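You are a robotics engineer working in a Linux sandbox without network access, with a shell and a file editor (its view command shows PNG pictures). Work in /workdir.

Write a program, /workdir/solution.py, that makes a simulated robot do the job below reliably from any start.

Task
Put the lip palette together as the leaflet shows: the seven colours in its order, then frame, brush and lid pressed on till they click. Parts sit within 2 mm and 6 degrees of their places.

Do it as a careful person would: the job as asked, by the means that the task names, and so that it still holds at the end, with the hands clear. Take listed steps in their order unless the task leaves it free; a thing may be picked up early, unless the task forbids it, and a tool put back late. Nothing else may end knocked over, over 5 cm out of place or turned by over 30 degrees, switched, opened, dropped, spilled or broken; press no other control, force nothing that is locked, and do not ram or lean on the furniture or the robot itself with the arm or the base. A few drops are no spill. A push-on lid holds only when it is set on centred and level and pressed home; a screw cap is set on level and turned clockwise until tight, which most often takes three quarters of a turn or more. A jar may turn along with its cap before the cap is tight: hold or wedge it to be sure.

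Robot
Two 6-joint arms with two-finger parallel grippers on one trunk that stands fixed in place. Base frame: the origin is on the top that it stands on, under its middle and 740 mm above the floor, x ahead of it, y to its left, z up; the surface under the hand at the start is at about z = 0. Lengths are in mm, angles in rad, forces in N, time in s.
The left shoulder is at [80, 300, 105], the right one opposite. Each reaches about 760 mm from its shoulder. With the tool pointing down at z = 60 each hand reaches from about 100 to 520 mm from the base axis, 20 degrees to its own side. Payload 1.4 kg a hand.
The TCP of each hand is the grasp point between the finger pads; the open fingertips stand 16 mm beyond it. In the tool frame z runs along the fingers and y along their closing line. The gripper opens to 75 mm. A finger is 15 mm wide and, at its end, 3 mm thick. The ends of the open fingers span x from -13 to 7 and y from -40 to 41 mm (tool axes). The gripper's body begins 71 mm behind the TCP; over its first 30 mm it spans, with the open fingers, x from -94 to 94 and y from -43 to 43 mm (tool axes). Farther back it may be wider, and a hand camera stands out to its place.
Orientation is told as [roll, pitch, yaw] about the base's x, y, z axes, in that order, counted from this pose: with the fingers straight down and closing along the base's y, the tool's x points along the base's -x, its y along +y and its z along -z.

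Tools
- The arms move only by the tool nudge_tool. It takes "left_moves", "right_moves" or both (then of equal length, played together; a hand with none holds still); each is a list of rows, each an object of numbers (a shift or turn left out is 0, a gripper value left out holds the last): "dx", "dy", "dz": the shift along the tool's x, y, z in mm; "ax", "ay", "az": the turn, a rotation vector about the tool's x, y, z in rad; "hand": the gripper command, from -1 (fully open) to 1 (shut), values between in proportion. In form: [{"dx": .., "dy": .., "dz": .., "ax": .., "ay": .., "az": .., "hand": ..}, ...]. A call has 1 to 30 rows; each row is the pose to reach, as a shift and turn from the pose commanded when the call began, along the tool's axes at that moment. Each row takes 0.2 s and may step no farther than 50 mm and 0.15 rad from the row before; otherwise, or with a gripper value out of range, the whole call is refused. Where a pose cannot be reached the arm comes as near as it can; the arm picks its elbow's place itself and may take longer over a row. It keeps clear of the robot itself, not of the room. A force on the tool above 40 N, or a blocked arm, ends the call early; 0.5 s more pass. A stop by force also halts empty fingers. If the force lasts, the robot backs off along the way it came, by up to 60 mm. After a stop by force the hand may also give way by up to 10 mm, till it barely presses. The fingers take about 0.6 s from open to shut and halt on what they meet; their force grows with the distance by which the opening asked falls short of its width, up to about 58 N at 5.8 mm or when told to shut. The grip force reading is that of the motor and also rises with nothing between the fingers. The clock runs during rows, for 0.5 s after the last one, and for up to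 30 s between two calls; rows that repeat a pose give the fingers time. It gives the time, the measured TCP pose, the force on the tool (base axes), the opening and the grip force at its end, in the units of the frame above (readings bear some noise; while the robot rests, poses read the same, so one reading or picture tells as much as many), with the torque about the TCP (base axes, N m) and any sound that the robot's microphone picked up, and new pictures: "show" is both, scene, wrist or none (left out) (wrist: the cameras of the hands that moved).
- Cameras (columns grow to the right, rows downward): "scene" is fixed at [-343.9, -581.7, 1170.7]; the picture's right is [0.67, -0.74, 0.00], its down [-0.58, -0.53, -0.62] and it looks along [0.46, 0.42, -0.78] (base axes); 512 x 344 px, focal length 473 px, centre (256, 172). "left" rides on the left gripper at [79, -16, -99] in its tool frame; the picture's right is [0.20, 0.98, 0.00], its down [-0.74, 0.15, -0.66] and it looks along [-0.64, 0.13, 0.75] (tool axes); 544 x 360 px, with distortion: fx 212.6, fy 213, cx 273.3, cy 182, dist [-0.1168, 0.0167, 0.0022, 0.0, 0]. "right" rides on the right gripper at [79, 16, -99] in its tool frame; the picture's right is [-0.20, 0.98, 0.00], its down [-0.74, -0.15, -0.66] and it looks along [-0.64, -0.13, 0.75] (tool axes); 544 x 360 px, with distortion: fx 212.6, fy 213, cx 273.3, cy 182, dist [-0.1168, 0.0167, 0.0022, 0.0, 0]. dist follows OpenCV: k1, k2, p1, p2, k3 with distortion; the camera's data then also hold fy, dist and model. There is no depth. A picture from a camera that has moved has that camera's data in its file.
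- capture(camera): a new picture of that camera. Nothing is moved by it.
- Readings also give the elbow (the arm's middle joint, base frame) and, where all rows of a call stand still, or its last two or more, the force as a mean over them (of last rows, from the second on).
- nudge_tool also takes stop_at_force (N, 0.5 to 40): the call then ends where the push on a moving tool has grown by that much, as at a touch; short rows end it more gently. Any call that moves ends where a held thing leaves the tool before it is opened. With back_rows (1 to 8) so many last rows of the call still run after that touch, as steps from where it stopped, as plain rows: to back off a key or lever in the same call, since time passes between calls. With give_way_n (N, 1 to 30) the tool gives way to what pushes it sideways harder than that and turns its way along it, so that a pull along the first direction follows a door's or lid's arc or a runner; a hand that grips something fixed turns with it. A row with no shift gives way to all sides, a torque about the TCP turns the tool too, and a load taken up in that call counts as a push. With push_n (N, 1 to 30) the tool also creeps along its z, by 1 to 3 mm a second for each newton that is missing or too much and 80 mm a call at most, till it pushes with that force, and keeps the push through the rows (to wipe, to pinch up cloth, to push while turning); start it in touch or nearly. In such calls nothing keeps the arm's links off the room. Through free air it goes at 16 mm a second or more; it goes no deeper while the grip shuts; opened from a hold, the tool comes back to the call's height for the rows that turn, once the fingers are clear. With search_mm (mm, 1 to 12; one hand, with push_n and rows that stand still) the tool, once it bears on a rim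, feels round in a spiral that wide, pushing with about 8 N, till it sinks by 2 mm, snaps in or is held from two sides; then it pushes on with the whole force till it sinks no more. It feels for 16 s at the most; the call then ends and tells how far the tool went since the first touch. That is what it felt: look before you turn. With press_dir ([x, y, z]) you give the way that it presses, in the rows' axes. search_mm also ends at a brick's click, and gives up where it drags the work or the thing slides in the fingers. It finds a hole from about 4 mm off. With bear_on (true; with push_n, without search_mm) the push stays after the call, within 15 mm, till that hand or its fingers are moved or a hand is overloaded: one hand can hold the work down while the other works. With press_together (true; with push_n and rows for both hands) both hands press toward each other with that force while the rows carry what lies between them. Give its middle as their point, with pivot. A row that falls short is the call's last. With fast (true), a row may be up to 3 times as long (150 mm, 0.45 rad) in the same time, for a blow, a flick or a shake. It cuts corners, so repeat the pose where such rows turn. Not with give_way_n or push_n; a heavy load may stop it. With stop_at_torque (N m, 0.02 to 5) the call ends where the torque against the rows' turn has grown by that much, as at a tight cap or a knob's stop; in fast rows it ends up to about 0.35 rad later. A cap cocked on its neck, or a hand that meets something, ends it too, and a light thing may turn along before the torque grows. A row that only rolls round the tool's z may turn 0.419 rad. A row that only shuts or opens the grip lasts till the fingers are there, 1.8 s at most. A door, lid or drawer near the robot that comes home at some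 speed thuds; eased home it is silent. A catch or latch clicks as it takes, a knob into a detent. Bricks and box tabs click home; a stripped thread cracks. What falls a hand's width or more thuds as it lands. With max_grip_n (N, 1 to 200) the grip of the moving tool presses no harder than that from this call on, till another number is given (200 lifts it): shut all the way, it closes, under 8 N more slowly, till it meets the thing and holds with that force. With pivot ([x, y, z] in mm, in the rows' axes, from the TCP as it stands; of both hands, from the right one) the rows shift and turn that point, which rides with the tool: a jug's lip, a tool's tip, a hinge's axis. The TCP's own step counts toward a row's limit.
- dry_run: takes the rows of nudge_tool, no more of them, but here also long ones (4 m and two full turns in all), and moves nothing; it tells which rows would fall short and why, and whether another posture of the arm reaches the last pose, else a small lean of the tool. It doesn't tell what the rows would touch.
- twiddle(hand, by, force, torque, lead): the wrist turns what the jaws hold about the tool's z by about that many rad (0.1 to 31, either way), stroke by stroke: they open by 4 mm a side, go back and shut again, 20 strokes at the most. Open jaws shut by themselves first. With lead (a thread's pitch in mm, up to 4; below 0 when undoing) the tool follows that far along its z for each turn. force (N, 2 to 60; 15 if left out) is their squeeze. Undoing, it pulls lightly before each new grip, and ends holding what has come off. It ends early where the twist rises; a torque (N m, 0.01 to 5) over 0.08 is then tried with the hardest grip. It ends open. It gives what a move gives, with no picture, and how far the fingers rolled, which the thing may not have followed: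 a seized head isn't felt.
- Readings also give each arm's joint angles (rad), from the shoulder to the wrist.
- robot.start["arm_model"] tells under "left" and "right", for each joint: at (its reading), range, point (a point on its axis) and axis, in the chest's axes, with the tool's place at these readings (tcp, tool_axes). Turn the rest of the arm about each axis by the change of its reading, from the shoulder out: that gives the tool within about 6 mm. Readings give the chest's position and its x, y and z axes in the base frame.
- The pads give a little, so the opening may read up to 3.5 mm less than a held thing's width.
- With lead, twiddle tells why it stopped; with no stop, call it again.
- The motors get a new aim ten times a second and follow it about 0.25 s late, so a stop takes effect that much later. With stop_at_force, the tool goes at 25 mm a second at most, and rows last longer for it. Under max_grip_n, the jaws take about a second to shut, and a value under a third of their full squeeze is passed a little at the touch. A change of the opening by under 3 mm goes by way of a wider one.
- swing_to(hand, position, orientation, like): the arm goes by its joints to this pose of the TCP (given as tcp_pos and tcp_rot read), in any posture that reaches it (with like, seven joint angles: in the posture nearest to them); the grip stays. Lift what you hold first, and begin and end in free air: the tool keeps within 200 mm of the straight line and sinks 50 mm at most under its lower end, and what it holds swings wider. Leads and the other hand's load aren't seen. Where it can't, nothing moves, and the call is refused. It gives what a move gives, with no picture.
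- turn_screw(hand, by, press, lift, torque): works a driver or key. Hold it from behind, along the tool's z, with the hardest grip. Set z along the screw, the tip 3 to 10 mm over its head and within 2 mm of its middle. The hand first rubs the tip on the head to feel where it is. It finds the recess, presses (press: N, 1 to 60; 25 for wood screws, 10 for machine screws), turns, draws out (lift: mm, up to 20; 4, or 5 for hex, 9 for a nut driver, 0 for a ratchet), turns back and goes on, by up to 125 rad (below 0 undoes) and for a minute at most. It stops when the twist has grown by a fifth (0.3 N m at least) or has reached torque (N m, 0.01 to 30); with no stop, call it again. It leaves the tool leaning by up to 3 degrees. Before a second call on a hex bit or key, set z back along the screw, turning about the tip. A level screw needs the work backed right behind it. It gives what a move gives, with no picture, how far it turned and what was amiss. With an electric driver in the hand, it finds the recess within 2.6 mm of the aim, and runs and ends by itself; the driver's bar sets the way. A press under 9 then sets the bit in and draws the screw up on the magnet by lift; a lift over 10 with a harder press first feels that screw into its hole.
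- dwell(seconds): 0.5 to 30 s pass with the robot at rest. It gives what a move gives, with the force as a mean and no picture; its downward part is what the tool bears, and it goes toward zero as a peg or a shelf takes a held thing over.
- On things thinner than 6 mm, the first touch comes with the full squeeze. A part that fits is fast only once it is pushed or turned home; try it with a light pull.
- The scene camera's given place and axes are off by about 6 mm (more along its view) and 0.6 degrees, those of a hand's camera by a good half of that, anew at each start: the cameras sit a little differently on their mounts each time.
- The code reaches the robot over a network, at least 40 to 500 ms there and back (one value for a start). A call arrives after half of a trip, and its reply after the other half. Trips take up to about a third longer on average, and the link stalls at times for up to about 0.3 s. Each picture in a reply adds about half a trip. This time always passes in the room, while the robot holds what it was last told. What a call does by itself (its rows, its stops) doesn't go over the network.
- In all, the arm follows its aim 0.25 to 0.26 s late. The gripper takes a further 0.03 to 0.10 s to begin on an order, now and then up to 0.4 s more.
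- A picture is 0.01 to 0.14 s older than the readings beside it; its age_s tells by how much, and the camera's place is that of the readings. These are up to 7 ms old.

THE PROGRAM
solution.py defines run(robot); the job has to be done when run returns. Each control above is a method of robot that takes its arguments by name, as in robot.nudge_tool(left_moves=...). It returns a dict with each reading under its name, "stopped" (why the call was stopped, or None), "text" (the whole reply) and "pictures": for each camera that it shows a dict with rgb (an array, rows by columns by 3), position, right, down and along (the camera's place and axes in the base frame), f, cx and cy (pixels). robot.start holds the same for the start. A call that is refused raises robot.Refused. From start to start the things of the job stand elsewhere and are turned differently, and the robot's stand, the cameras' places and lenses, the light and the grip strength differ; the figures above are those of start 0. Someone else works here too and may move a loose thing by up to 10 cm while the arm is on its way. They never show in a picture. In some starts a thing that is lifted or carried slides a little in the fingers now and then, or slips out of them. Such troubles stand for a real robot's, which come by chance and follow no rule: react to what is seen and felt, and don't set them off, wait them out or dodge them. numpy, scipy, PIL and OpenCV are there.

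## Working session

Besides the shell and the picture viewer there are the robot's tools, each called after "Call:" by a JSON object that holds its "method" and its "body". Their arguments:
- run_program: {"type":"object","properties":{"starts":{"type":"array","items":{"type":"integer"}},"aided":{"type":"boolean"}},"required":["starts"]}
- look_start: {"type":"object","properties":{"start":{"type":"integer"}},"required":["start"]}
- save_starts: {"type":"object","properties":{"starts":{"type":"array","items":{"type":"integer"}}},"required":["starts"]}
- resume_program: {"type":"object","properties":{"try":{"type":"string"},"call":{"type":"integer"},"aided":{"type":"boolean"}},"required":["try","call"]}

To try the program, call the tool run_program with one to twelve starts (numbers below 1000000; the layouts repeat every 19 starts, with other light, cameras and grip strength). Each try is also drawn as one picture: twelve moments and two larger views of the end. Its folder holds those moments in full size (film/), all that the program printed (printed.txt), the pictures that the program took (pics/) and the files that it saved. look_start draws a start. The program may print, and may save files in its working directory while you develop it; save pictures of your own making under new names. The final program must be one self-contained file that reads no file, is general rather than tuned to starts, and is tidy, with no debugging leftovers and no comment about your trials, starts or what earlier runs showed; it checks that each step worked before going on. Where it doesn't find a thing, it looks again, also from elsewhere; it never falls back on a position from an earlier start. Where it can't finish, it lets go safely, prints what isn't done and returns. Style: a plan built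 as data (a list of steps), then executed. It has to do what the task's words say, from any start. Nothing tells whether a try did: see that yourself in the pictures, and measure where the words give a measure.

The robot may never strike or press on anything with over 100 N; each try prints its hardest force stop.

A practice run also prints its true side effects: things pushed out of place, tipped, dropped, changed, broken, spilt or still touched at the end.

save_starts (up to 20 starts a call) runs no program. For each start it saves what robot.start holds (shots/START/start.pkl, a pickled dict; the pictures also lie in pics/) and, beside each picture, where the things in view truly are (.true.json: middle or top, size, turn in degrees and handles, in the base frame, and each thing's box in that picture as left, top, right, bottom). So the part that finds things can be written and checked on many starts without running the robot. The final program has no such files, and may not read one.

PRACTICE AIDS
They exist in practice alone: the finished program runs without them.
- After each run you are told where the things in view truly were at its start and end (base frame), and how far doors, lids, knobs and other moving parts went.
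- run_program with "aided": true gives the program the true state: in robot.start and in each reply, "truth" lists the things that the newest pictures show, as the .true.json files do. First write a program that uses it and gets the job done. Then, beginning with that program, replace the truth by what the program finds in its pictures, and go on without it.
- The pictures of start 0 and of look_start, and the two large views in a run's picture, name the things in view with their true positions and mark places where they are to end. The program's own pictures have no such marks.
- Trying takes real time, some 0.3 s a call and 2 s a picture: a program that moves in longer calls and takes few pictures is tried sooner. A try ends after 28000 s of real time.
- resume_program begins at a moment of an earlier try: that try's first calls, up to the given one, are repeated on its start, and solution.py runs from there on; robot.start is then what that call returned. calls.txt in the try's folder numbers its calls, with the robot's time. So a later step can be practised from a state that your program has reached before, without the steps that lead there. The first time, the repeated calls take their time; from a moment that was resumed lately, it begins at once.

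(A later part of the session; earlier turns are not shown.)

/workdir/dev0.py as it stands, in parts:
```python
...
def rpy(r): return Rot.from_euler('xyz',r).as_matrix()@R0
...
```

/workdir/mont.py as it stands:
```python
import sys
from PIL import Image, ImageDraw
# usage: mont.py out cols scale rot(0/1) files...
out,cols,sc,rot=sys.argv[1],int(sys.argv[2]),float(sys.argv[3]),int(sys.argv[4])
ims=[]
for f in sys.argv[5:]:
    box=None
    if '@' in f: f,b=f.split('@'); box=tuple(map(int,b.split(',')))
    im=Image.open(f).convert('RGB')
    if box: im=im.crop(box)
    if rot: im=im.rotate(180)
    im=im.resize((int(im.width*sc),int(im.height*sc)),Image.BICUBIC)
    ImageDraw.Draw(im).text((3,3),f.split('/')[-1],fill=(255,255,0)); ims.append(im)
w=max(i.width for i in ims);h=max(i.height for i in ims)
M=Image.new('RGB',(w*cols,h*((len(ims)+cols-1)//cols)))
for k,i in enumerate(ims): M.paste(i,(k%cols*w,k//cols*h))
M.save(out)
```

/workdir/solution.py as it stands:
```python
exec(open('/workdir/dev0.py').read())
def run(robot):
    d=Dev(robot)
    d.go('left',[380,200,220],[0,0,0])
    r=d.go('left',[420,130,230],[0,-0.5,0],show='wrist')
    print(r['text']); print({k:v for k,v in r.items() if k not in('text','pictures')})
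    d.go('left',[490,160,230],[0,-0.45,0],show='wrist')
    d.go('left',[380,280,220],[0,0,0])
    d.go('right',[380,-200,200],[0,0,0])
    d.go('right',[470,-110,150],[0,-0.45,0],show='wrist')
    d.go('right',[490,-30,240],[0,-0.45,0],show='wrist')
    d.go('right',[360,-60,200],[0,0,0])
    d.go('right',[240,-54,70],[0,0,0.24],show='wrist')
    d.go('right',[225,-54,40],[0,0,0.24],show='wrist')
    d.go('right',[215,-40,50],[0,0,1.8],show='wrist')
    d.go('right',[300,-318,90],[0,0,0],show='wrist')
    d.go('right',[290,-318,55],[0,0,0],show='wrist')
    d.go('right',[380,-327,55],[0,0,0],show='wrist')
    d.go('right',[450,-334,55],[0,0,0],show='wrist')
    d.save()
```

View /workdir/tmp/a.png

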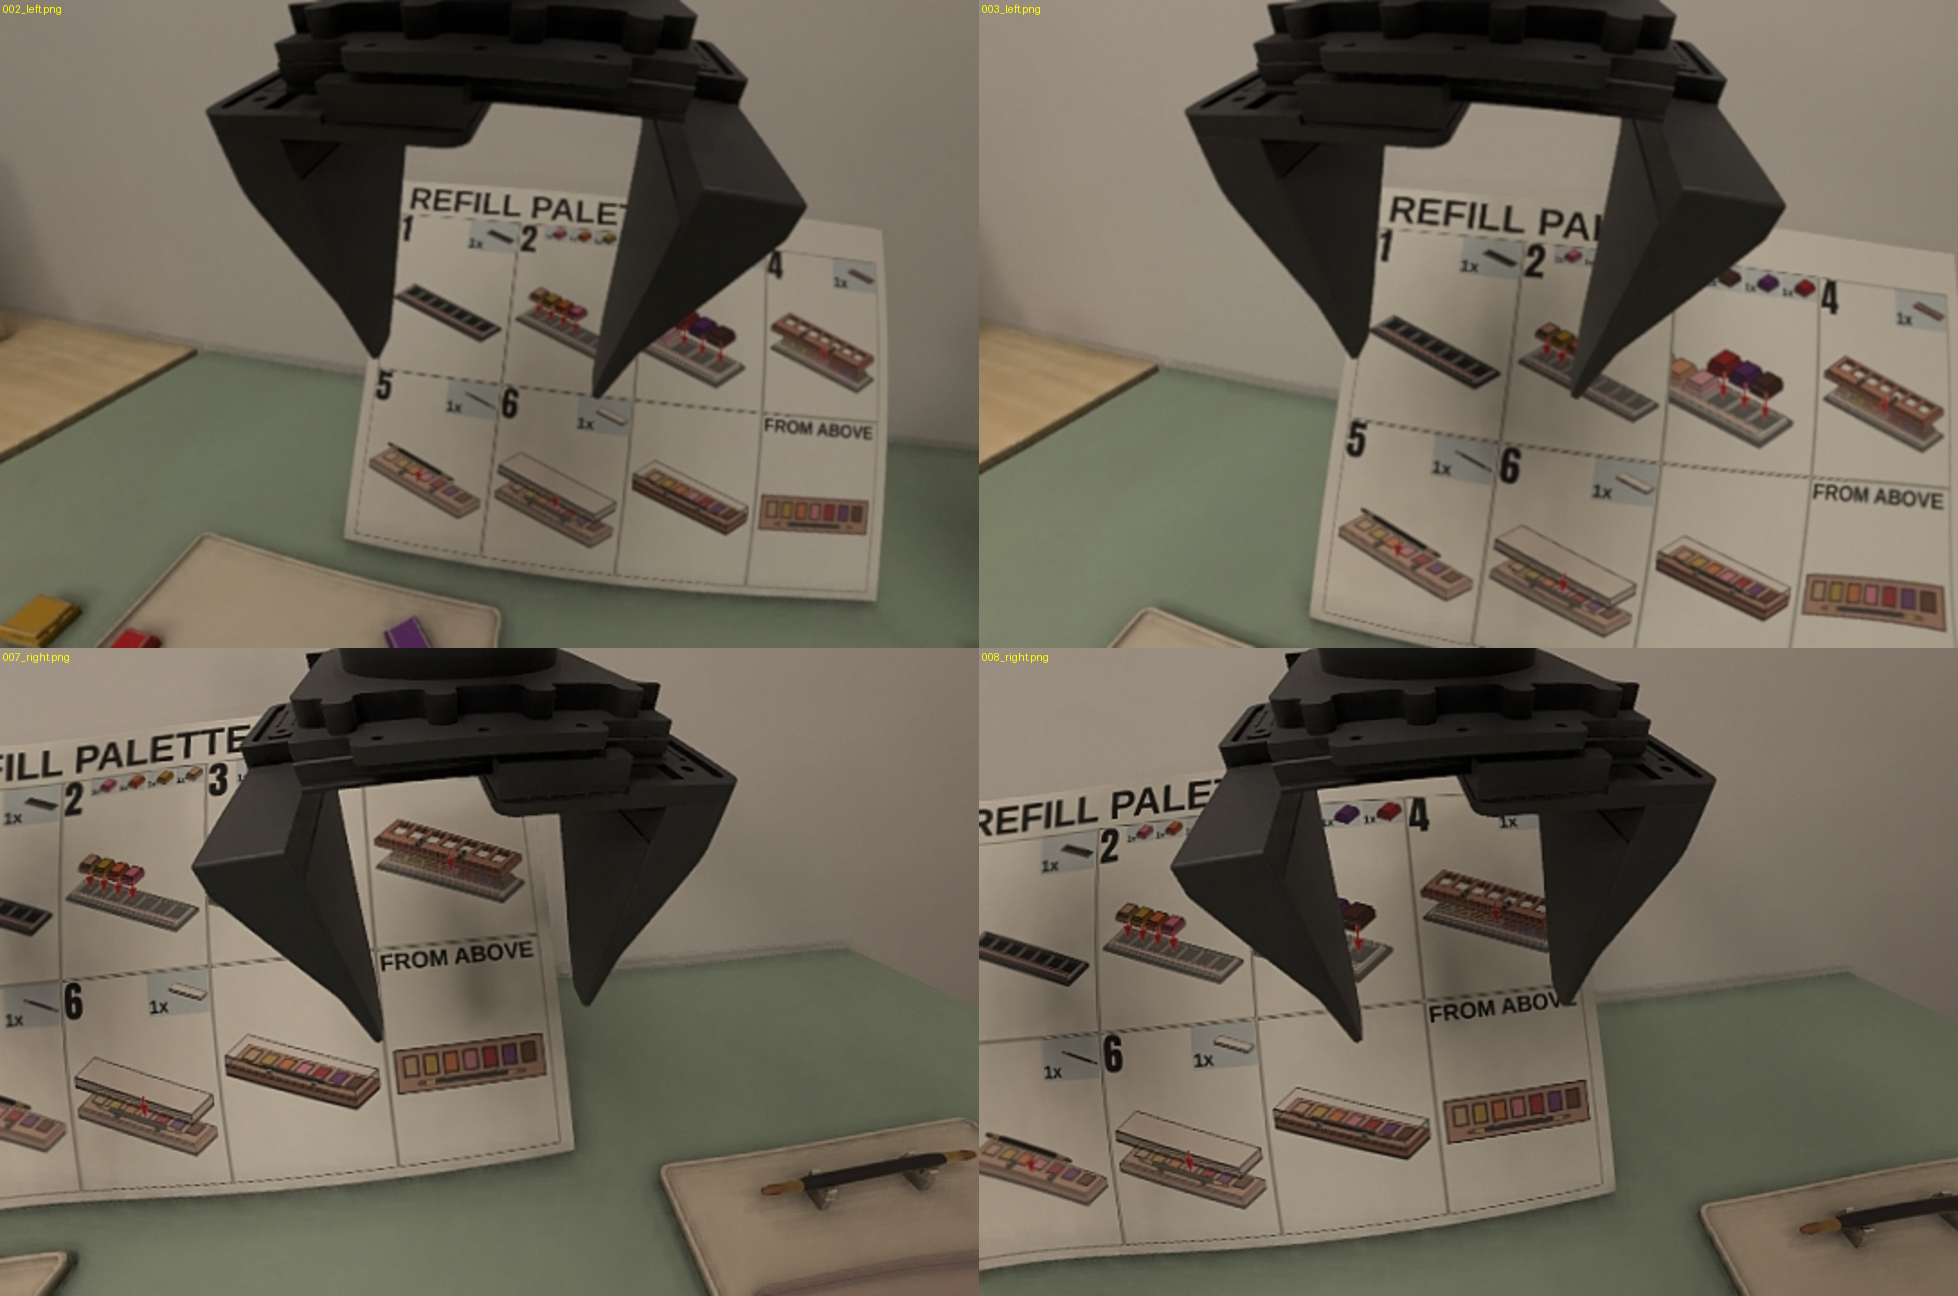

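View /workdir/tmp/b.png

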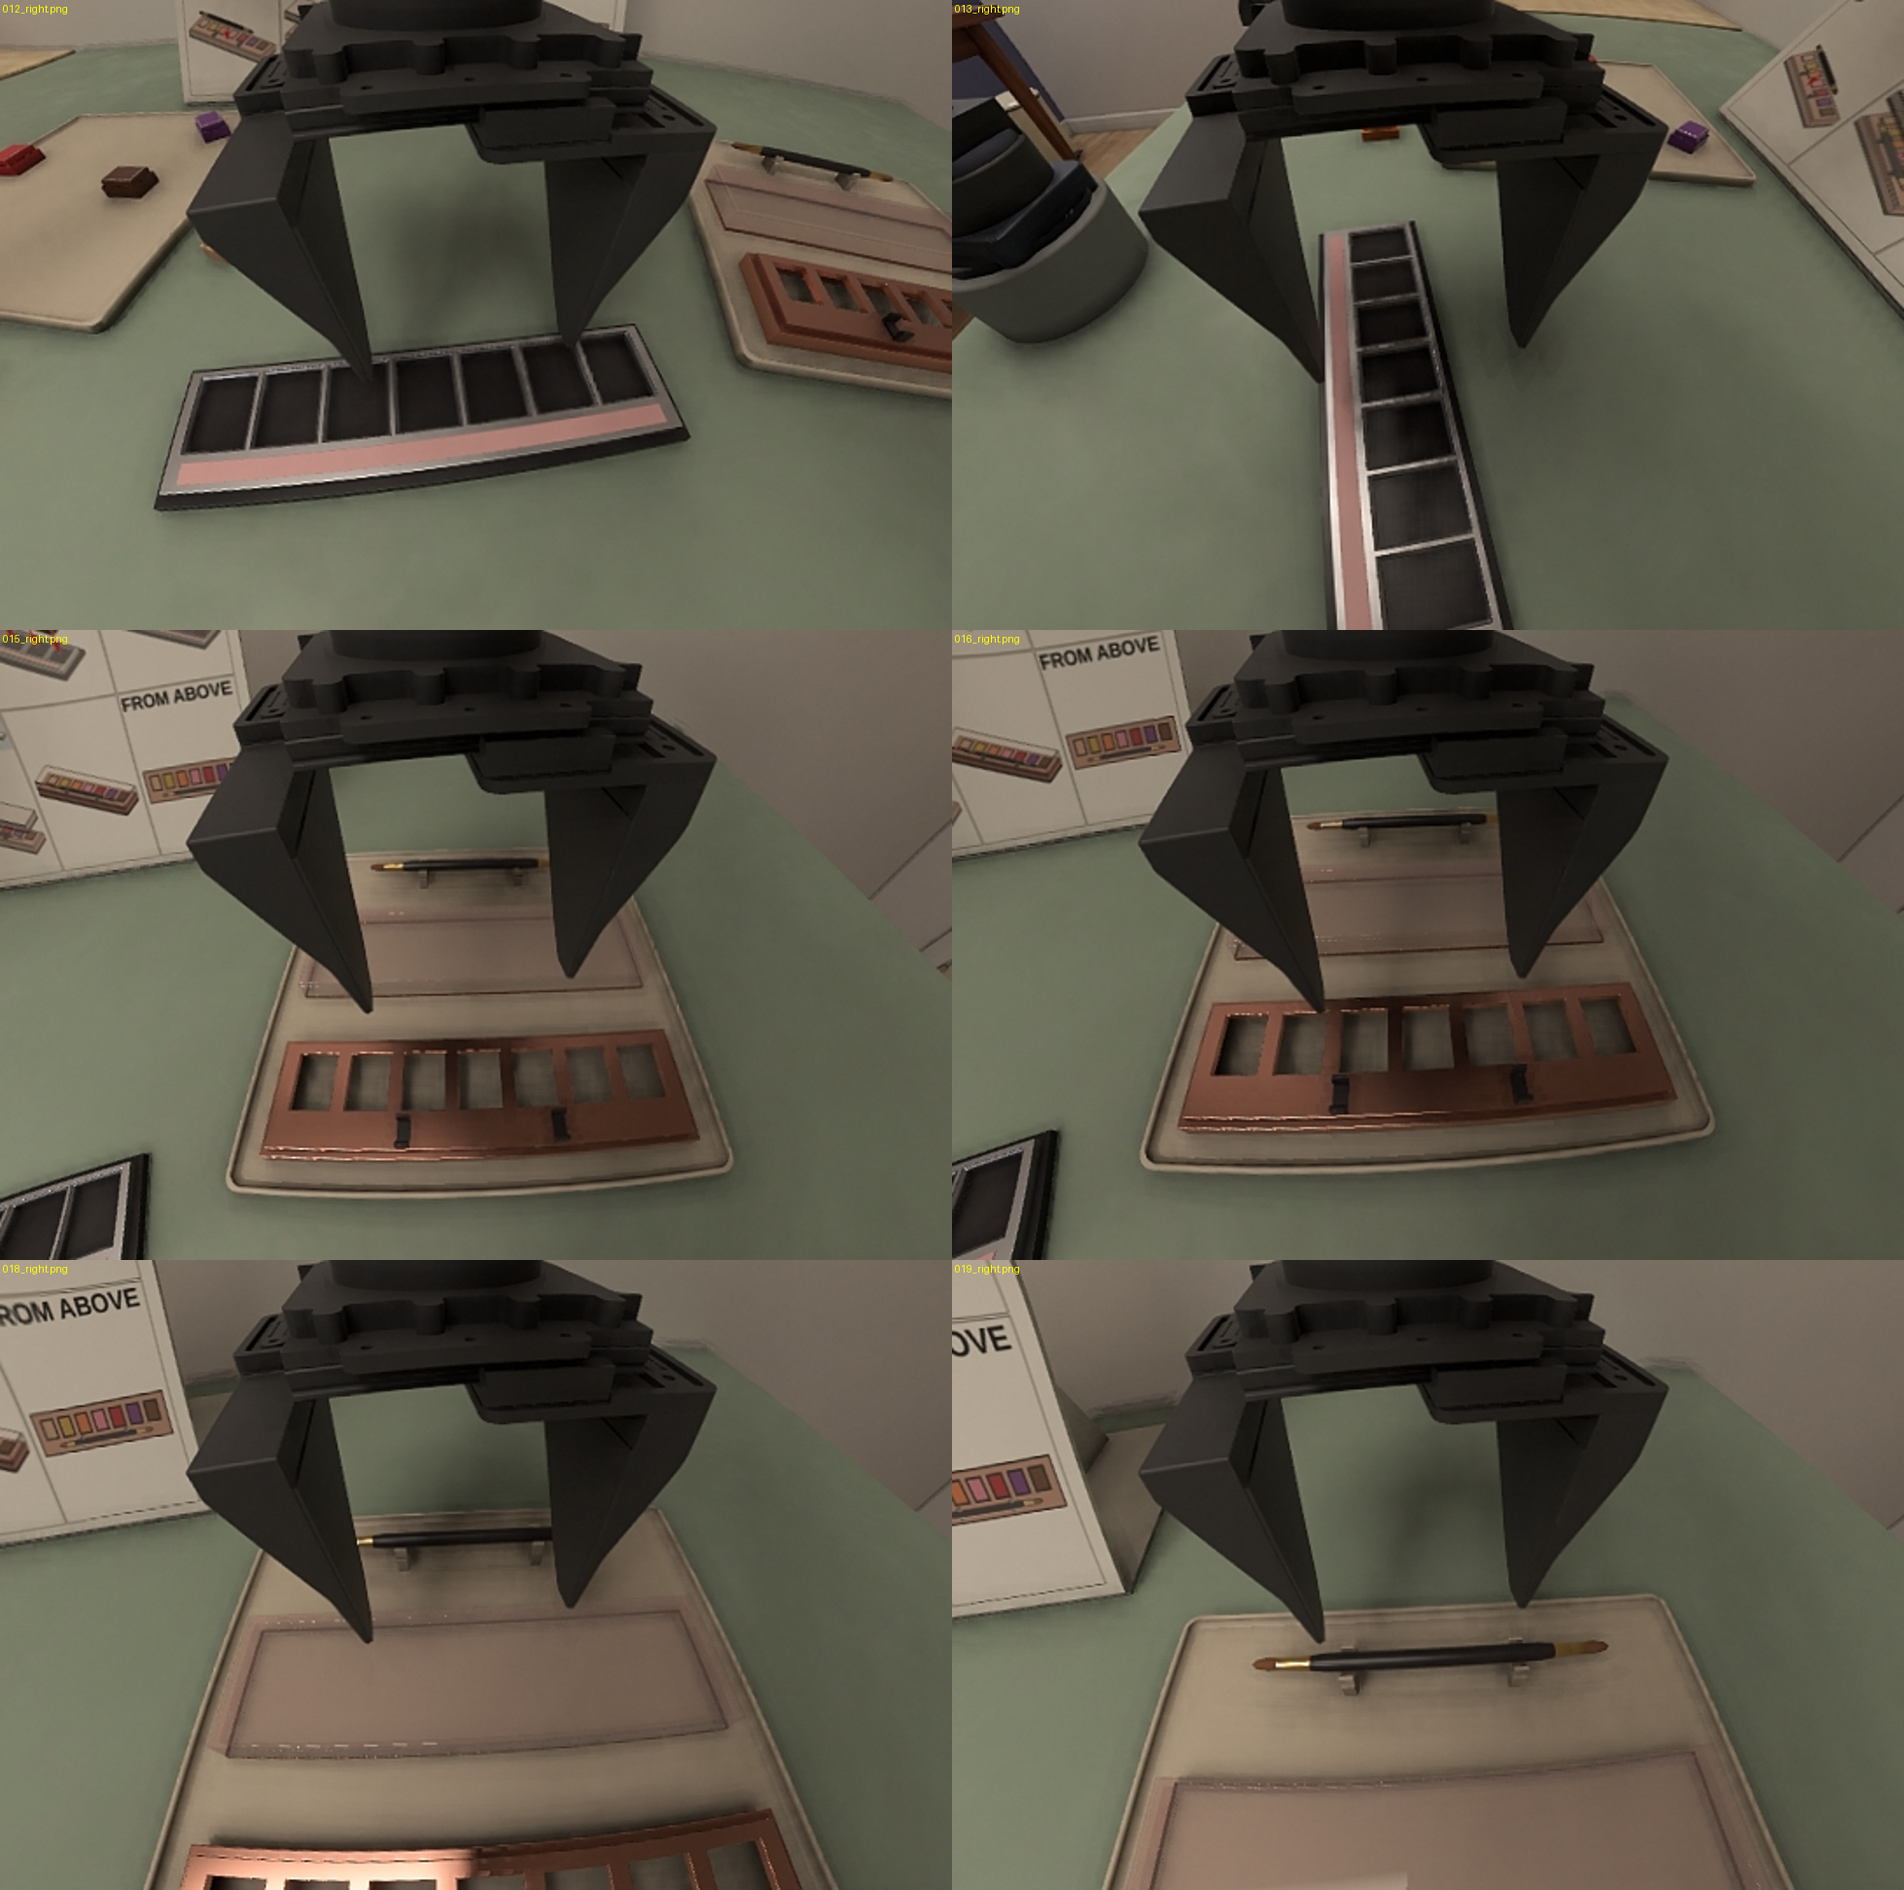

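```bash
cd /workdir
cat > t1.py <<'E'
import pickle,numpy as np
from scipy.spatial.transform import Rotation as Rot
from dev0 import rpy
np.set_printoptions(precision=3,suppress=True,linewidth=200)
L=pickle.load(open('runs/003_start0/log.pkl','rb'))
am=L[0]['arm_model']
def fk(m,q):
    R=np.eye(3);t=np.zeros(3)
    for i in range(7):
        a=np.array(m['axis'][i]);
        if not a.any(): continue
        a=a/np.linalg.norm(a);p=np.array(m['point'][i]);Ri=Rot.from_rotvec(a*(q[i]-m['at'][i])).as_matrix()
        t=t+R@(p-Ri@p);R=R@Ri
    return R@m['tcp']+t+L[0]['chest position'],R@np.array(m['tool_axes']).T
for r in L:
    h='right' if 'call' in r and 'right_moves' in r['call'][1] else 'left'
    p,R=fk(am[h],r[h+'_joint angles'])
    print(h,p-r[h+'_tcp_pos'],Rot.from_matrix(R@rpy(r[h+'_tcp_rot']).T).as_rotvec(),r[h+'_joint angles'],r['chest position'])
for h in am:
    m=am[h];p,R=fk(m,np.zeros(7));print(h,p,R)
for i in range(0,19,3):
    s=pickle.load(open(f'shots/{i}/start.pkl','rb'));m=s['arm_model']['left']
    print(i,fk(m,np.zeros(7))[0],m['point'][0],s['chest position'],s['pictures']['left']['cx'],s['pictures']['left']['dist'])
E
python3 t1.py; ls -la --time-style=full-iso runs/003_start0 | head; ls -la --time-style=full-iso solution.py
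```

```text
left [ 0.02  -0.381 -0.195] [-0.001  0.001  0.   ] [0.007, 0.449, 0.0, 1.342, 1.374, 1.567, 0.007] [0.0, -0.0, 105.1]
left [-0.065 -0.196  0.174] [-0.002  0.001  0.001] [0.11, 0.443, 0.0, 1.187, 1.529, 1.567, 0.112] [0.0, -0.0, 105.1]
left [-0.21  -0.236  0.107] [ 0.001  0.001 -0.   ] [0.485, 0.326, 0.0, 1.035, 1.33, 1.792, 0.429] [0.0, -0.0, 105.1]
left [ 0.194 -0.023 -0.122] [-0.001  0.001 -0.   ] [0.361, 0.637, 0.0, 0.529, 1.51, 1.735, 0.332] [0.0, -0.0, 105.1]
left [-0.099 -0.028 -0.202] [-0.001  0.    -0.001] [0.326, 0.567, 0.0, 0.668, 1.522, 1.7, 0.305] [0.0, -0.0, 105.1]
right [-0.166  0.055 -0.47 ] [0.001 0.001 0.   ] [0.119, 0.435, 0.0, 1.199, 1.515, 1.566, 0.119] [0.0, -0.0, 105.1]
right [-0.262  0.046  0.085] [-0.     0.001  0.001] [0.466, 0.504, 0.0, 1.082, 1.155, 1.761, 0.424] [0.0, -0.0, 105.1]
right [ 0.23  -0.016 -0.302] [ 0.001  0.001 -0.001] [0.532, 0.77, 0.0, 0.463, 1.447, 1.792, 0.485] [0.0, -0.0, 105.1]
right [ 0.081  0.003 -0.076] [-0.001  0.001 -0.   ] [0.536, 0.794, 0.0, 0.457, 1.422, 1.791, 0.496] [0.0, -0.0, 105.1]
right [ 0.023 -0.317  0.105] [-0.001 -0.001 -0.001] [0.881, 0.227, 0.0, 1.707, 1.292, 1.541, 0.641] [0.0, -0.0, 105.1]
right [ 0.146 -0.316  0.183] [-0.001 -0.    -0.001] [0.888, 0.257, 0.0, 1.885, 0.995, 1.562, 0.651] [0.0, -0.0, 105.1]
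right [-0.2    0.125  0.514] [ 0.001 -0.     0.001] [1.121, 0.293, 0.0, 1.813, 1.044, 1.573, -0.674] [0.0, -0.0, 105.1]
right [-0.204 -0.073  0.195] [-0.     0.001  0.   ] [-0.059, 0.052, 0.0, 1.908, 1.178, 1.574, -0.075] [0.0, -0.0, 105.1]
right [-0.057 -0.198 -0.133] [-0.     0.002 -0.001] [-0.072, 0.054, 0.0, 2.035, 1.051, 1.571, -0.066] [0.0, -0.0, 105.1]
right [-0.32  0.33  0.01] [0.002 0.002 0.   ] [-0.075, 0.382, 0.0, 1.66, 1.096, 1.571, -0.073] [0.0, -0.0, 105.1]
right [-0.021 -0.225  0.177] [0. 0. 0.] [-0.073, 0.665, 0.0, 1.229, 1.25, 1.569, -0.073] [0.0, -0.0, 105.1]
left [ 64.14  133.745 688.243] [[ 1.  0. -0.]
 [-0. -0. -1.]
 [-0.  1. -0.]]
right [  64.027 -133.74   688.091] [[ 1. -0.  0.]
 [-0. -0.  1.]
 [-0. -1. -0.]]
0 [ 64.14  133.745 688.243] [60.0, 300.0, -40.9] [0.0, -0.0, 105.1] 273.3 [-0.117  0.017  0.002  0.     0.   ]
3 [ 63.946 133.676 688.08 ] [60.0, 300.0, -40.9] [-0.0, 0.0, 105.2] 273.3 [-0.117  0.017  0.002  0.     0.   ]
6 [ 63.942 133.678 688.203] [60.0, 300.0, -40.9] [0.0, 0.1, 105.1] 273.3 [-0.117  0.017  0.002  0.     0.   ]
9 [ 63.954 133.677 688.205] [60.0, 300.0, -40.9] [-0.0, -0.0, 105.1] 273.3 [-0.117  0.017  0.002  0.     0.   ]
12 [ 63.837 133.799 688.084] [60.0, 300.0, -40.9] [0.0, 0.1, 104.9] 273.3 [-0.117  0.017  0.002  0.     0.   ]
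15 [ 63.97  133.719 688.17 ] [60.0, 300.0, -40.9] [0.1, 0.1, 104.9] 273.3 [-0.117  0.017  0.002  0.     0.   ]
18 [ 64.051 133.668 688.26 ] [60.0, 300.0, -40.9] [-0.1, 0.1, 105.1] 273.3 [-0.117  0.017  0.002  0.     0.   ]
total 9140
drwxr-xr-x 4 agent agent    4096 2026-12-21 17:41:16.355923401 +0000 .
drwxr-xr-x 4 agent agent    4096 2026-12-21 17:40:29.599921789 +0000 ..
-rw-r--r-- 1 agent agent     300 1970-01-01 00:00:00.000000000 +0000 calls.txt
drwxr-xr-x 2 agent agent    4096 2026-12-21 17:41:16.343923400 +0000 film
-rw-r--r-- 1 agent agent 1077236 1970-01-01 00:00:00.000000000 +0000 film.png
-rw-r--r-- 1 agent agent 8245814 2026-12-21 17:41:07.987923112 +0000 log.pkl
drwxr-xr-x 2 agent agent    4096 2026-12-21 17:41:07.961044018 +0000 pics
-rw-r--r-- 1 agent agent    5024 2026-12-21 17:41:07.967923112 +0000 printed.txt
-rw-r--r-- 1 agent agent     934 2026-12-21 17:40:29.611132926 +0000 solution.py
-rw-r--r-- 1 agent agent 934 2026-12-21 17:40:07.439210855 +0000 solution.py
```

```bash
cd /workdir; cat > dev0.py <<'E'
import numpy as np, pickle, time
from scipy.spatial.transform import Rotation as Rot
np.set_printoptions(precision=3,suppress=True,linewidth=200)
R0=np.diag([-1.,1,-1])
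def rpy(r): return Rot.from_euler('xyz',r).as_matrix()@R0
def rv(w): return Rot.from_rotvec(w).as_matrix()
def lg(R): return Rot.from_matrix(R).as_rotvec()
def T(R=np.eye(3),p=(0,0,0)):
    M=np.eye(4);M[:3,:3]=R;M[:3,3]=p;return M
def inv(M): return T(M[:3,:3].T,-M[:3,:3].T@M[:3,3])
def P(x,y,z,yaw=0,pitch=0,roll=0): return T(rpy([roll,pitch,yaw]),(x,y,z))
J=[0,1,3,4,5,6]
class Kin:
    def __init__(s,start,h):
        m=start['arm_model'][h]; c=np.array(start['chest position'])
        s.ax=np.array(m['axis'])[J]; s.ax/=np.linalg.norm(s.ax,axis=1)[:,None]
        s.pt=np.array(m['point'])[J]+c; s.at=np.array(m['at'])[J]; s.rng=np.array(m['range'])[J]
        s.T0=T(Rot.from_matrix(np.array(m['tool_axes']).T).as_matrix(),np.array(m['tcp'])+c)
    def fk(s,q,jac=False):
        M=np.eye(4);A=[];Pt=[]
        for a,p,d in zip(s.ax,s.pt,q-s.at):
            A.append(M[:3,:3]@a);Pt.append(M[:3,:3]@p+M[:3,3])
            R=rv(a*d);M=M@T(R,p-R@p)
        M=M@s.T0
        if not jac: return M
        A=np.array(A);return M,np.vstack([np.cross(A,M[:3,3]-np.array(Pt)).T,A.T])
    def ik(s,M,q):
        q=np.array(q,float)
        for _ in range(30):
            F,Jc=s.fk(q,True);e=np.r_[M[:3,3]-F[:3,3],lg(M[:3,:3]@F[:3,:3].T)]
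            if np.abs(e[:3]).max()<1e-3 and np.abs(e[3:]).max()<1e-5: return q
            d=np.linalg.solve(Jc,e);q=q+d/max(1,np.abs(d).max()/0.4)
        return None
def mix(A,B,t): return T(A[:3,:3]@rv(lg(A[:3,:3].T@B[:3,:3])*t),A[:3,3]*(1-t)+B[:3,3]*t)
class Dev:
    def __init__(s,robot):
        s.r=robot; s.last=robot.start; s.log=[robot.start]
        st=robot.start if 'arm_model' in robot.start else pickle.load(open('/workdir/shots/0/start.pkl','rb'))
        s.kin={h:Kin(st,h) for h in('left','right')}
        s.cmd={h:s.pose(h) for h in s.kin}
    def pose(s,h): return T(rpy(s.last[h+'_tcp_rot']),s.last[h+'_tcp_pos'])
    def q(s,h): return np.array(s.last[h+'_joint angles'])[J]
    def call(s,name,**k):
        r=getattr(s.r,name)(**k)
        if name!='dry_run':
            s.last={**s.last,**r}; s.log.append(dict(r,call=(name,k),cmd=dict(s.cmd)))
        return r
    def rows(s,h,poses,hand=None,**k):
        C=inv(s.cmd[h]);rows=[]
        for M in poses:
            D=C@M;rows.append(dict(zip(('dx','dy','dz','ax','ay','az'),map(float,np.r_[D[:3,3],lg(D[:3,:3])]))))
            if hand is not None: rows[-1]['hand']=hand
        s.cmd[h]=poses[-1]
        r=s.call('nudge_tool',**{h+'_moves':rows},**k)
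        M=s.pose(h);qc=s.kin[h].ik(s.cmd[h],s.q(h))
        print(len(s.log)-1,h,np.round(s.cmd[h][:3,3],1),'err',np.round(M[:3,3]-s.cmd[h][:3,3],1),np.round(lg(M[:3,:3]@s.cmd[h][:3,:3].T)*1e3),'dq',None if qc is None else np.round((s.q(h)-qc)*1e3),r[h+'_wrist_force'],r[h+'_width'],r['stopped'],r['time'],[l for l in r['text'].split('\n') if not l.startswith(('left_','right_','time','chest')) and 'joints allow' not in l])
        return r
    def go(s,h,M,step=35,**k):
        A=s.cmd[h];n=int(max(1,np.ceil(np.linalg.norm(M[:3,3]-A[:3,3])/step),np.ceil(np.linalg.norm(lg(A[:3,:3].T@M[:3,:3]))/0.13)))
        return s.rows(h,[mix(A,M,(i+1)/n) for i in range(n)],**k)
    def swing(s,h,M):
        s.cmd[h]=M
        r=s.call('swing_to',hand=h,position=M[:3,3].tolist(),orientation=Rot.from_matrix(M[:3,:3]@R0).as_euler('xyz').tolist())
        print('swing',r[h+'_tcp_pos'],r[h+'_tcp_rot'],r['time'])
    def save(s,n='log.pkl'): pickle.dump(s.log,open(n,'wb'))
E
cat > solution.py <<'E'
exec(open('/workdir/dev0.py').read())
def run(robot):
    d=Dev(robot);h='right'
    d.swing(h,P(330,-200,100))
    M=P(300,-150,70)
    d.go(h,M)
    for i in range(3): d.go(h,M)
    for ax in range(3):
        for s in (1,1,2,2,4,-1,-1,-2,-2,-4):
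            M=M.copy();M[ax,3]+=s;d.go(h,M)
    k=d.kin[h]
    for M in (P(300,-150,70),P(400,-100,50,0.5),P(220,-50,50,1.6)):
      d.go(h,M)
      q=k.ik(M,d.q(h))
      for amp,n in ((0.02,6),(0.02,12),(0.012,12)):
        d.rows(h,[k.fk(q+amp*(-1)**i*(1-i/n)) for i in range(n)]+[M])
    d.save()
E
```

```text
(no output)
```

Call:
{"method": "run_program", "body": {"starts": [0]}}

```text
start 0: the program ran to its end; ended at 74 s after 47 calls; force stops 0; side effects: none; picture: runs/004_start0/film.png
truly, at the start (base frame, mm): palette case middle [209.0, -54.0, 5.0], turned -76.0 degrees; beige colour pan middle [297.0, 76.0, 7.0], turned -106.0 degrees; gold colour pan middle [376.0, 403.0, 7.0], turned -178.0 degrees; orange colour pan middle [173.0, 171.0, 7.0], turned 100.0 degrees; pink colour pan middle [247.0, 303.0, 12.0], turned -124.0 degrees; red colour pan middle [371.0, 328.0, 12.0], turned 93.0 degrees; purple colour pan middle [427.0, 168.0, 12.0], turned 134.0 degrees; brown colour pan middle [343.0, 185.0, 12.0], turned -1.0 degrees; palette frame middle [275.0, -318.0, 15.0], turned -96.0 degrees; lip brush middle [438.0, -334.0, 19.0], turned -96.0 degrees; clear palette lid middle [364.0, -327.0, 13.0], turned -96.0 degrees; cover tray middle [351.0, -325.0, 10.0], turned -96.0 degrees; refill tray middle [345.0, 235.0, 5.0], turned -90.0 degrees; palette leaflet middle [595.0, 39.0, 133.0], turned -89.0 degrees
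truly, at the end (base frame, mm): palette case middle [209.0, -54.0, 5.0], turned -76.0 degrees; beige colour pan middle [297.0, 76.0, 7.0], turned -106.0 degrees; gold colour pan middle [376.0, 403.0, 7.0], turned -178.0 degrees; orange colour pan middle [173.0, 171.0, 7.0], turned 100.0 degrees; pink colour pan middle [247.0, 303.0, 12.0], turned -124.0 degrees; red colour pan middle [371.0, 328.0, 12.0], turned 93.0 degrees; purple colour pan middle [427.0, 168.0, 12.0], turned 134.0 degrees; brown colour pan middle [343.0, 185.0, 12.0], turned -1.0 degrees; palette frame middle [275.0, -318.0, 15.0], turned -96.0 degrees; lip brush middle [438.0, -334.0, 19.0], turned -96.0 degrees; clear palette lid middle [364.0, -327.0, 13.0], turned -96.0 degrees; refill tray middle [345.0, 235.0, 5.0], turned -90.0 degrees; cover tray middle [351.0, -325.0, 10.0], turned -96.0 degrees; palette leaflet middle [595.0, 39.0, 133.0], turned -89.0 degrees
 -3.8] [ 4. 11. -0.] dq [ 1. 10.  5. -8. -9. -1.] [-0.2, -0.1, -1.3] 74.7 None 31.9 []
29 right [ 300. -150.   76.] err [-1.   1.9 -2.5] [ 4. 11.  1.] dq [ 3.  9.  2. -1. -9.  1.] [0.1, -0.4, -1.1] 74.7 None 33.1 []
30 right [ 300. -150.   80.] err [-1.2  1.3 -3.1] [ 4. 11.  1.] dq [ 1.  7.  5. -5. -9.  1.] [0.0, 0.3, -1.2] 74.7 None 34.2 []
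31 right [ 300. -150.   79.] err [-1.1  2.1 -2.3] [5. 9. 4.] dq [ 3.  6.  2. -3. -9.  1.] [0.3, -0.7, 0.0] 74.7 None 35.2 []
32 right [ 300. -150.   78.] err [-0.8  1.8 -1.3] [5. 9. 2.] dq [ 3.  6. -1.  1. -9.  1.] [0.5, 0.0, 0.4] 74.7 None 36.3 []
33 right [ 300. -150.   76.] err [-0.4  1.5  0.7] [ 5.  7. -0.] dq [ 1.  4. -7.  7. -9.  1.] [0.7, 0.4, -0.4] 74.7 None 37.4 []
34 right [ 300. -150.   74.] err [-0.1  1.8  0.4] [ 7.  3. -0.] dq [ 1.  3. -5.  2. -9.  1.] [2.7, 1.4, 1.1] 74.7 None 38.6 []
35 right [ 300. -150.   70.] err [-0.3  1.9  1. ] [ 9.  3. -0.] dq [ 1. -0. -3.  3. -9.  1.] [0.6, 1.2, 1.8] 74.7 None 39.8 []
36 right [ 300. -150.   70.] err [-0.4  1.9  1. ] [7. 3. 2.] dq [ 1.  1. -3.  4. -9.  1.] [-0.3, 0.3, 1.1] 74.7 None 40.9 []
37 right [ 300. -150.   70.] err [ 0.1 -0.7 -1.6] [ 0.  2. -2.] dq [-3.  3.  4. -4. -2. -1.] [-0.7, -1.1, -0.2] 74.7 None 43.2 []
38 right [ 300. -150.   70.] err [ 0.  -0.2  0.3] [ 2. -2. -2.] dq [-1. -4.  2. -1.  0.  1.] [1.5, 0.2, 0.5] 74.7 None 46.7 []
39 right [ 300. -150.   70.] err [ 0.   0.2 -0.8] [0. 2. 0.] dq [-1.  1. -0. -1. -2. -1.] [-0.8, -0.2, -0.8] 74.7 None 50.2 []
40 right [ 400. -100.   50.] err [ 0.8 -1.  -1.7] [ 4. -3. -1.] dq [ -4.  -3.   9. -10.  -2.  -3.] [-6.0, -3.6, -1.0] 74.7 None 52.0 []
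41 right [ 400. -100.   50.] err [-1.1 -0.8  0.6] [1. 0. 3.] dq [-2. -5.  7. -2. -2. -5.] [2.6, 0.6, 0.7] 74.7 None 54.3 []
42 right [ 400. -100.   50.] err [-1.   0.6  0.6] [ 1. -2.  1.] dq [ 2. -3.  4. -0.  0.  1.] [1.4, -0.1, -0.9] 74.7 None 57.8 []
43 right [ 400. -100.   50.] err [ 0.6 -0.6 -1.4] [-1.  2. -1.] dq [-2.  4.  0. -2.  0. -1.] [1.1, 1.0, 0.6] 74.7 None 61.3 []
44 right [220. -50.  50.] err [-1.  -0.6  0.5] [-5.  5. -1.] dq [ 1.  4. -6. 12. -2.  0.] [-1.5, -2.5, -0.1] 74.7 None 64.0 []
45 right [220. -50.  50.] err [-0.5 -0.2  0.3] [0. 0. 2.] dq [ 1. -2.  1.  1.  0. -1.] [0.8, 1.3, -0.1] 74.7 None 66.3 []
46 right [220. -50.  50.] err [-0.6  0.5  0.2] [ 2. -2.  2.] dq [ 3. -2.  1. -1.  2.  0.] [-1.0, -0.9, -0.1] 74.7 None 69.9 []
47 right [220. -50.  50.] err [ 0.  -0.2  0.6] [2. 0. 4.] dq [-1. -3.  1.  1. -2. -5.] [-0.1, -0.7, -0.7] 74.7 None 73.4 []
```

```bash
cd /workdir; head -30 runs/004_start0/printed.txt | cut -c1-125; ls -la --time-style=full-iso runs/004_start0 | grep -E "film.png|solution|log.pkl"
```

```text
swing [330.0, -198.8, 99.9] [0.003, 0.009, 0.003] 1.2
2 right [ 300. -150.   70.] err [0.  0.6 0.1] [ 4. 12.  3.] dq [ -3.  10. -10.  11.  -9.  -6.] [2.4, 0.5, 1.7] 74.7 None 2.5 
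3 right [ 300. -150.   70.] err [-0.3  0.5  0.2] [ 4. 14.  3.] dq [ -3.  10. -10.  11.  -9.  -6.] [1.6, 1.0, -0.3] 74.7 None 
4 right [ 300. -150.   70.] err [-0.3  0.5  0.2] [ 4. 14.  3.] dq [ -3.  10. -10.  11.  -9.  -6.] [1.7, 0.8, 0.2] 74.7 None 4
5 right [ 300. -150.   70.] err [-0.3  0.5  0.2] [ 4. 14.  3.] dq [ -3.  10. -10.  11.  -9.  -6.] [1.4, 0.8, 0.7] 74.7 None 6
6 right [ 301. -150.   70.] err [-1.5  0.8 -0.3] [ 4. 14.  5.] dq [ 1.  7. -5.  8. -9. -4.] [-0.2, -0.8, -0.8] 74.7 None 7.1 
7 right [ 302. -150.   70.] err [-1.6  0.6 -0.7] [ 6. 10.  4.] dq [-0.  3. -1.  4. -9. -3.] [0.3, -0.4, 0.1] 74.7 None 8.2 []
8 right [ 304. -150.   70.] err [-1.1  1.   0.7] [ 9.  3. -0.] dq [ -0.  -1.   0.   1. -11.  -0.] [0.4, 0.1, 0.8] 74.7 None 9
9 right [ 306. -150.   70.] err [-1.5  1.7  1. ] [ 9.  3. -0.] dq [ 3. -5.  0.  3. -9.  3.] [-0.3, -0.6, -0.1] 74.7 None 10.5
10 right [ 310. -150.   70.] err [-0.7  2.   1.3] [ 9.  2. -0.] dq [ 1. -2. -2.  1. -9.  1.] [-1.3, -0.5, -0.2] 74.7 None 11.
11 right [ 309. -150.   70.] err [0.  2.4 1.4] [ 9.  2. -0.] dq [ 2.  1. -6.  4. -9.  2.] [-0.7, -0.3, -0.3] 74.7 None 12.7 [
12 right [ 308. -150.   70.] err [0.2 2.  0.6] [7. 3. 2.] dq [ 0.  5. -8.  3. -9.  0.] [0.6, 1.0, -0.3] 74.7 None 13.9 []
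13 right [ 306. -150.   70.] err [-0.4  0.9 -0.1] [5. 9. 2.] dq [-1.  6. -6.  4. -9. -2.] [1.4, 0.7, -0.3] 74.7 None 15.0 []
14 right [ 304. -150.   70.] err [-0.7 -0.1 -0.7] [5. 9. 2.] dq [-4.  4. -1.  3. -9. -5.] [2.7, 1.6, 1.1] 74.7 None 16.1 []
15 right [ 300. -150.   70.] err [ 0.2 -0.4 -0.3] [ 5.  9. -0.] dq [-6.  5. -3.  4. -9. -6.] [0.7, 1.6, 0.9] 74.7 None 17.3 [
16 right [ 300. -149.   70.] err [-0.6 -0.7 -0.6] [ 5. 11.  2.] dq [-6.  5. -1.  5. -9. -7.] [0.5, -0.1, 0.1] 74.7 None 18.4 
17 right [ 300. -148.   70.] err [-1.  -0.7 -0.3] [ 5. 11.  2.] dq [-4.  3.  1.  5. -9. -6.] [0.6, -0.1, -0.1] 74.7 None 19.5
18 right [ 300. -146.   70.] err [-1.7 -0.4 -0.7] [5. 9. 2.] dq [-3. -0.  5.  1. -9. -5.] [1.0, -0.4, -0.1] 74.7 None 20.5 []
19 right [ 300. -144.   70.] err [-1.3 -0.8 -0.3] [7. 7. 2.] dq [-5. -3.  4.  1. -9. -6.] [0.9, -0.2, -0.4] 74.7 None 21.7 []
20 right [ 300. -140.   70.] err [-1.1 -0.7 -0.8] [7. 6. 2.] dq [-5. -3.  8. -3. -9. -7.] [-1.3, -0.7, -0.5] 74.7 None 22.8 [
21 right [ 300. -141.   70.] err [-0.6 -0.1 -0.5] [ 9.  4. -0.] dq [-4. -2.  4. -1. -9. -4.] [-0.8, 0.0, -0.2] 74.7 None 23.9
22 right [ 300. -142.   70.] err [-0.6  1.3 -0.7] [9. 4. 2.] dq [ 0. -0.  1. -2. -9. -2.] [0.4, -0.9, 1.7] 74.7 None 25.1 []
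23 right [ 300. -144.   70.] err [-0.1  1.7 -0.3] [ 9.  4. -0.] dq [ 1.  3. -3.  0. -9.  1.] [0.2, 1.0, 0.1] 74.7 None 26.2 [
24 right [ 300. -146.   70.] err [ 0.8  1.7 -0.2] [ 7.  6. -0.] dq [-1.  7. -8.  1. -9. -1.] [-0.9, 1.2, -0.7] 74.7 None 27.4
25 right [ 300. -150.   70.] err [-0.6  1.6 -2.1] [ 3. 10. -0.] dq [ 1. 10. -2.  1. -9.  1.] [2.8, 2.6, 0.5] 74.7 None 28.6 [
26 right [ 300. -150.   71.] err [-1.1  1.7 -2.7] [ 3. 11.  3.] dq [ 3.  9.  0. -1. -9.  1.] [-2.6, -2.1, -1.3] 74.7 None 29.
27 right [ 300. -150.   72.] err [-0.5  1.3 -3.1] [ 4. 11. -0.] dq [ 1.  9.  3. -4. -9. -1.] [-0.9, -1.4, -0.8] 74.7 None 30.
28 right [ 300. -150.   74.] err [-0.9  1.3 -3.8] [ 4. 11. -0.] dq [ 1. 10.  5. -8. -9. -1.] [-0.2, -0.1, -1.3] 74.7 None 31.
29 right [ 300. -150.   76.] err [-1.   1.9 -2.5] [ 4. 11.  1.] dq [ 3.  9.  2. -1. -9.  1.] [0.1, -0.4, -1.1] 74.7 None 33.1
30 right [ 300. -150.   80.] err [-1.2  1.3 -3.1] [ 4. 11.  1.] dq [ 1.  7.  5. -5. -9.  1.] [0.0, 0.3, -1.2] 74.7 None 34.2 
-rw-r--r-- 1 agent agent 1293612 1970-01-01 00:00:00.000000000 +0000 film.png
-rw-r--r-- 1 agent agent 1815946 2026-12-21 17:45:25.611931991 +0000 log.pkl
-rw-r--r-- 1 agent agent     550 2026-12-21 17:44:17.562938043 +0000 solution.py
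```

```bash
cd /workdir
cat > solution.py <<'E'
exec(open('/workdir/dev0.py').read())
def run(robot):
    d=Dev(robot);h='right';k=d.kin[h]
    d.swing(h,P(330,-200,100))
    def look(M,h='right'):
        q=d.kin[h].ik(M,d.q(h))
        if q is None or (q<d.kin[h].rng[:,0]).any() or (q>d.kin[h].rng[:,1]).any(): print('skip',M[:3,3],q);return
        d.go(h,M,show='wrist')
    for M in [P(260,-60,80,0.24),P(240,-54,45,0.24),P(250,-100,60,0.24),P(230,0,60,0.24),P(240,-30,60,1.0),P(200,0,70,1.81),P(215,-50,45,1.81),
              P(230,-110,45,1.81),P(215,-50,45,1.81),P(250,-50,45,1.81),P(215,-50,45,1.81),P(215,-50,80,1.81),P(215,-50,45,1.81),P(215,-50,45,1.5),P(215,-50,45,1.81),P(215,-50,45,2.2),P(215,-50,45,1.81),
              P(180,-50,70,2.7),P(240,-60,70,1.2,0.3),P(240,-80,70,0.24,-0.3),P(240,-80,60,0.24,0.4),P(230,-100,60,-0.6),P(250,-60,60,0.24,0,0.3),P(250,-60,60,0.24,0,-0.3),P(280,-60,120,0.24)]:
        look(M)
    for M in [P(300,-318,70,-0.1),P(275,-300,55,0.7),P(275,-290,55,1.47),P(275,-360,55,1.47),P(275,-330,55,-0.8),P(275,-350,55,-1.67),P(310,-330,50,-0.1,-0.5),
              P(364,-327,60,-1.67),P(364,-327,55,-0.8),P(390,-327,55,-0.1),P(364,-300,55,1.47),P(438,-334,55,1.47),P(438,-334,50,0.7),P(455,-334,45,-0.1)]:
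        look(M)
    d.go(h,P(350,-300,110))
    h='left'
    d.swing(h,P(350,250,100))
    for M in [P(370,185,50,0),P(343,185,35,0),P(343,185,40,-0.8),P(343,185,35,-1.57),P(330,76,30,0,-0.5),P(297,76,30,-0.28),P(297,76,30,-1.85),P(250,-30,70,-1.33),P(215,-50,45,-1.33),P(250,-50,60,-0.3),P(180,-50,60,-2.3)]:
        look(M,h)
    d.save()
E
```

```text
(no output)
```

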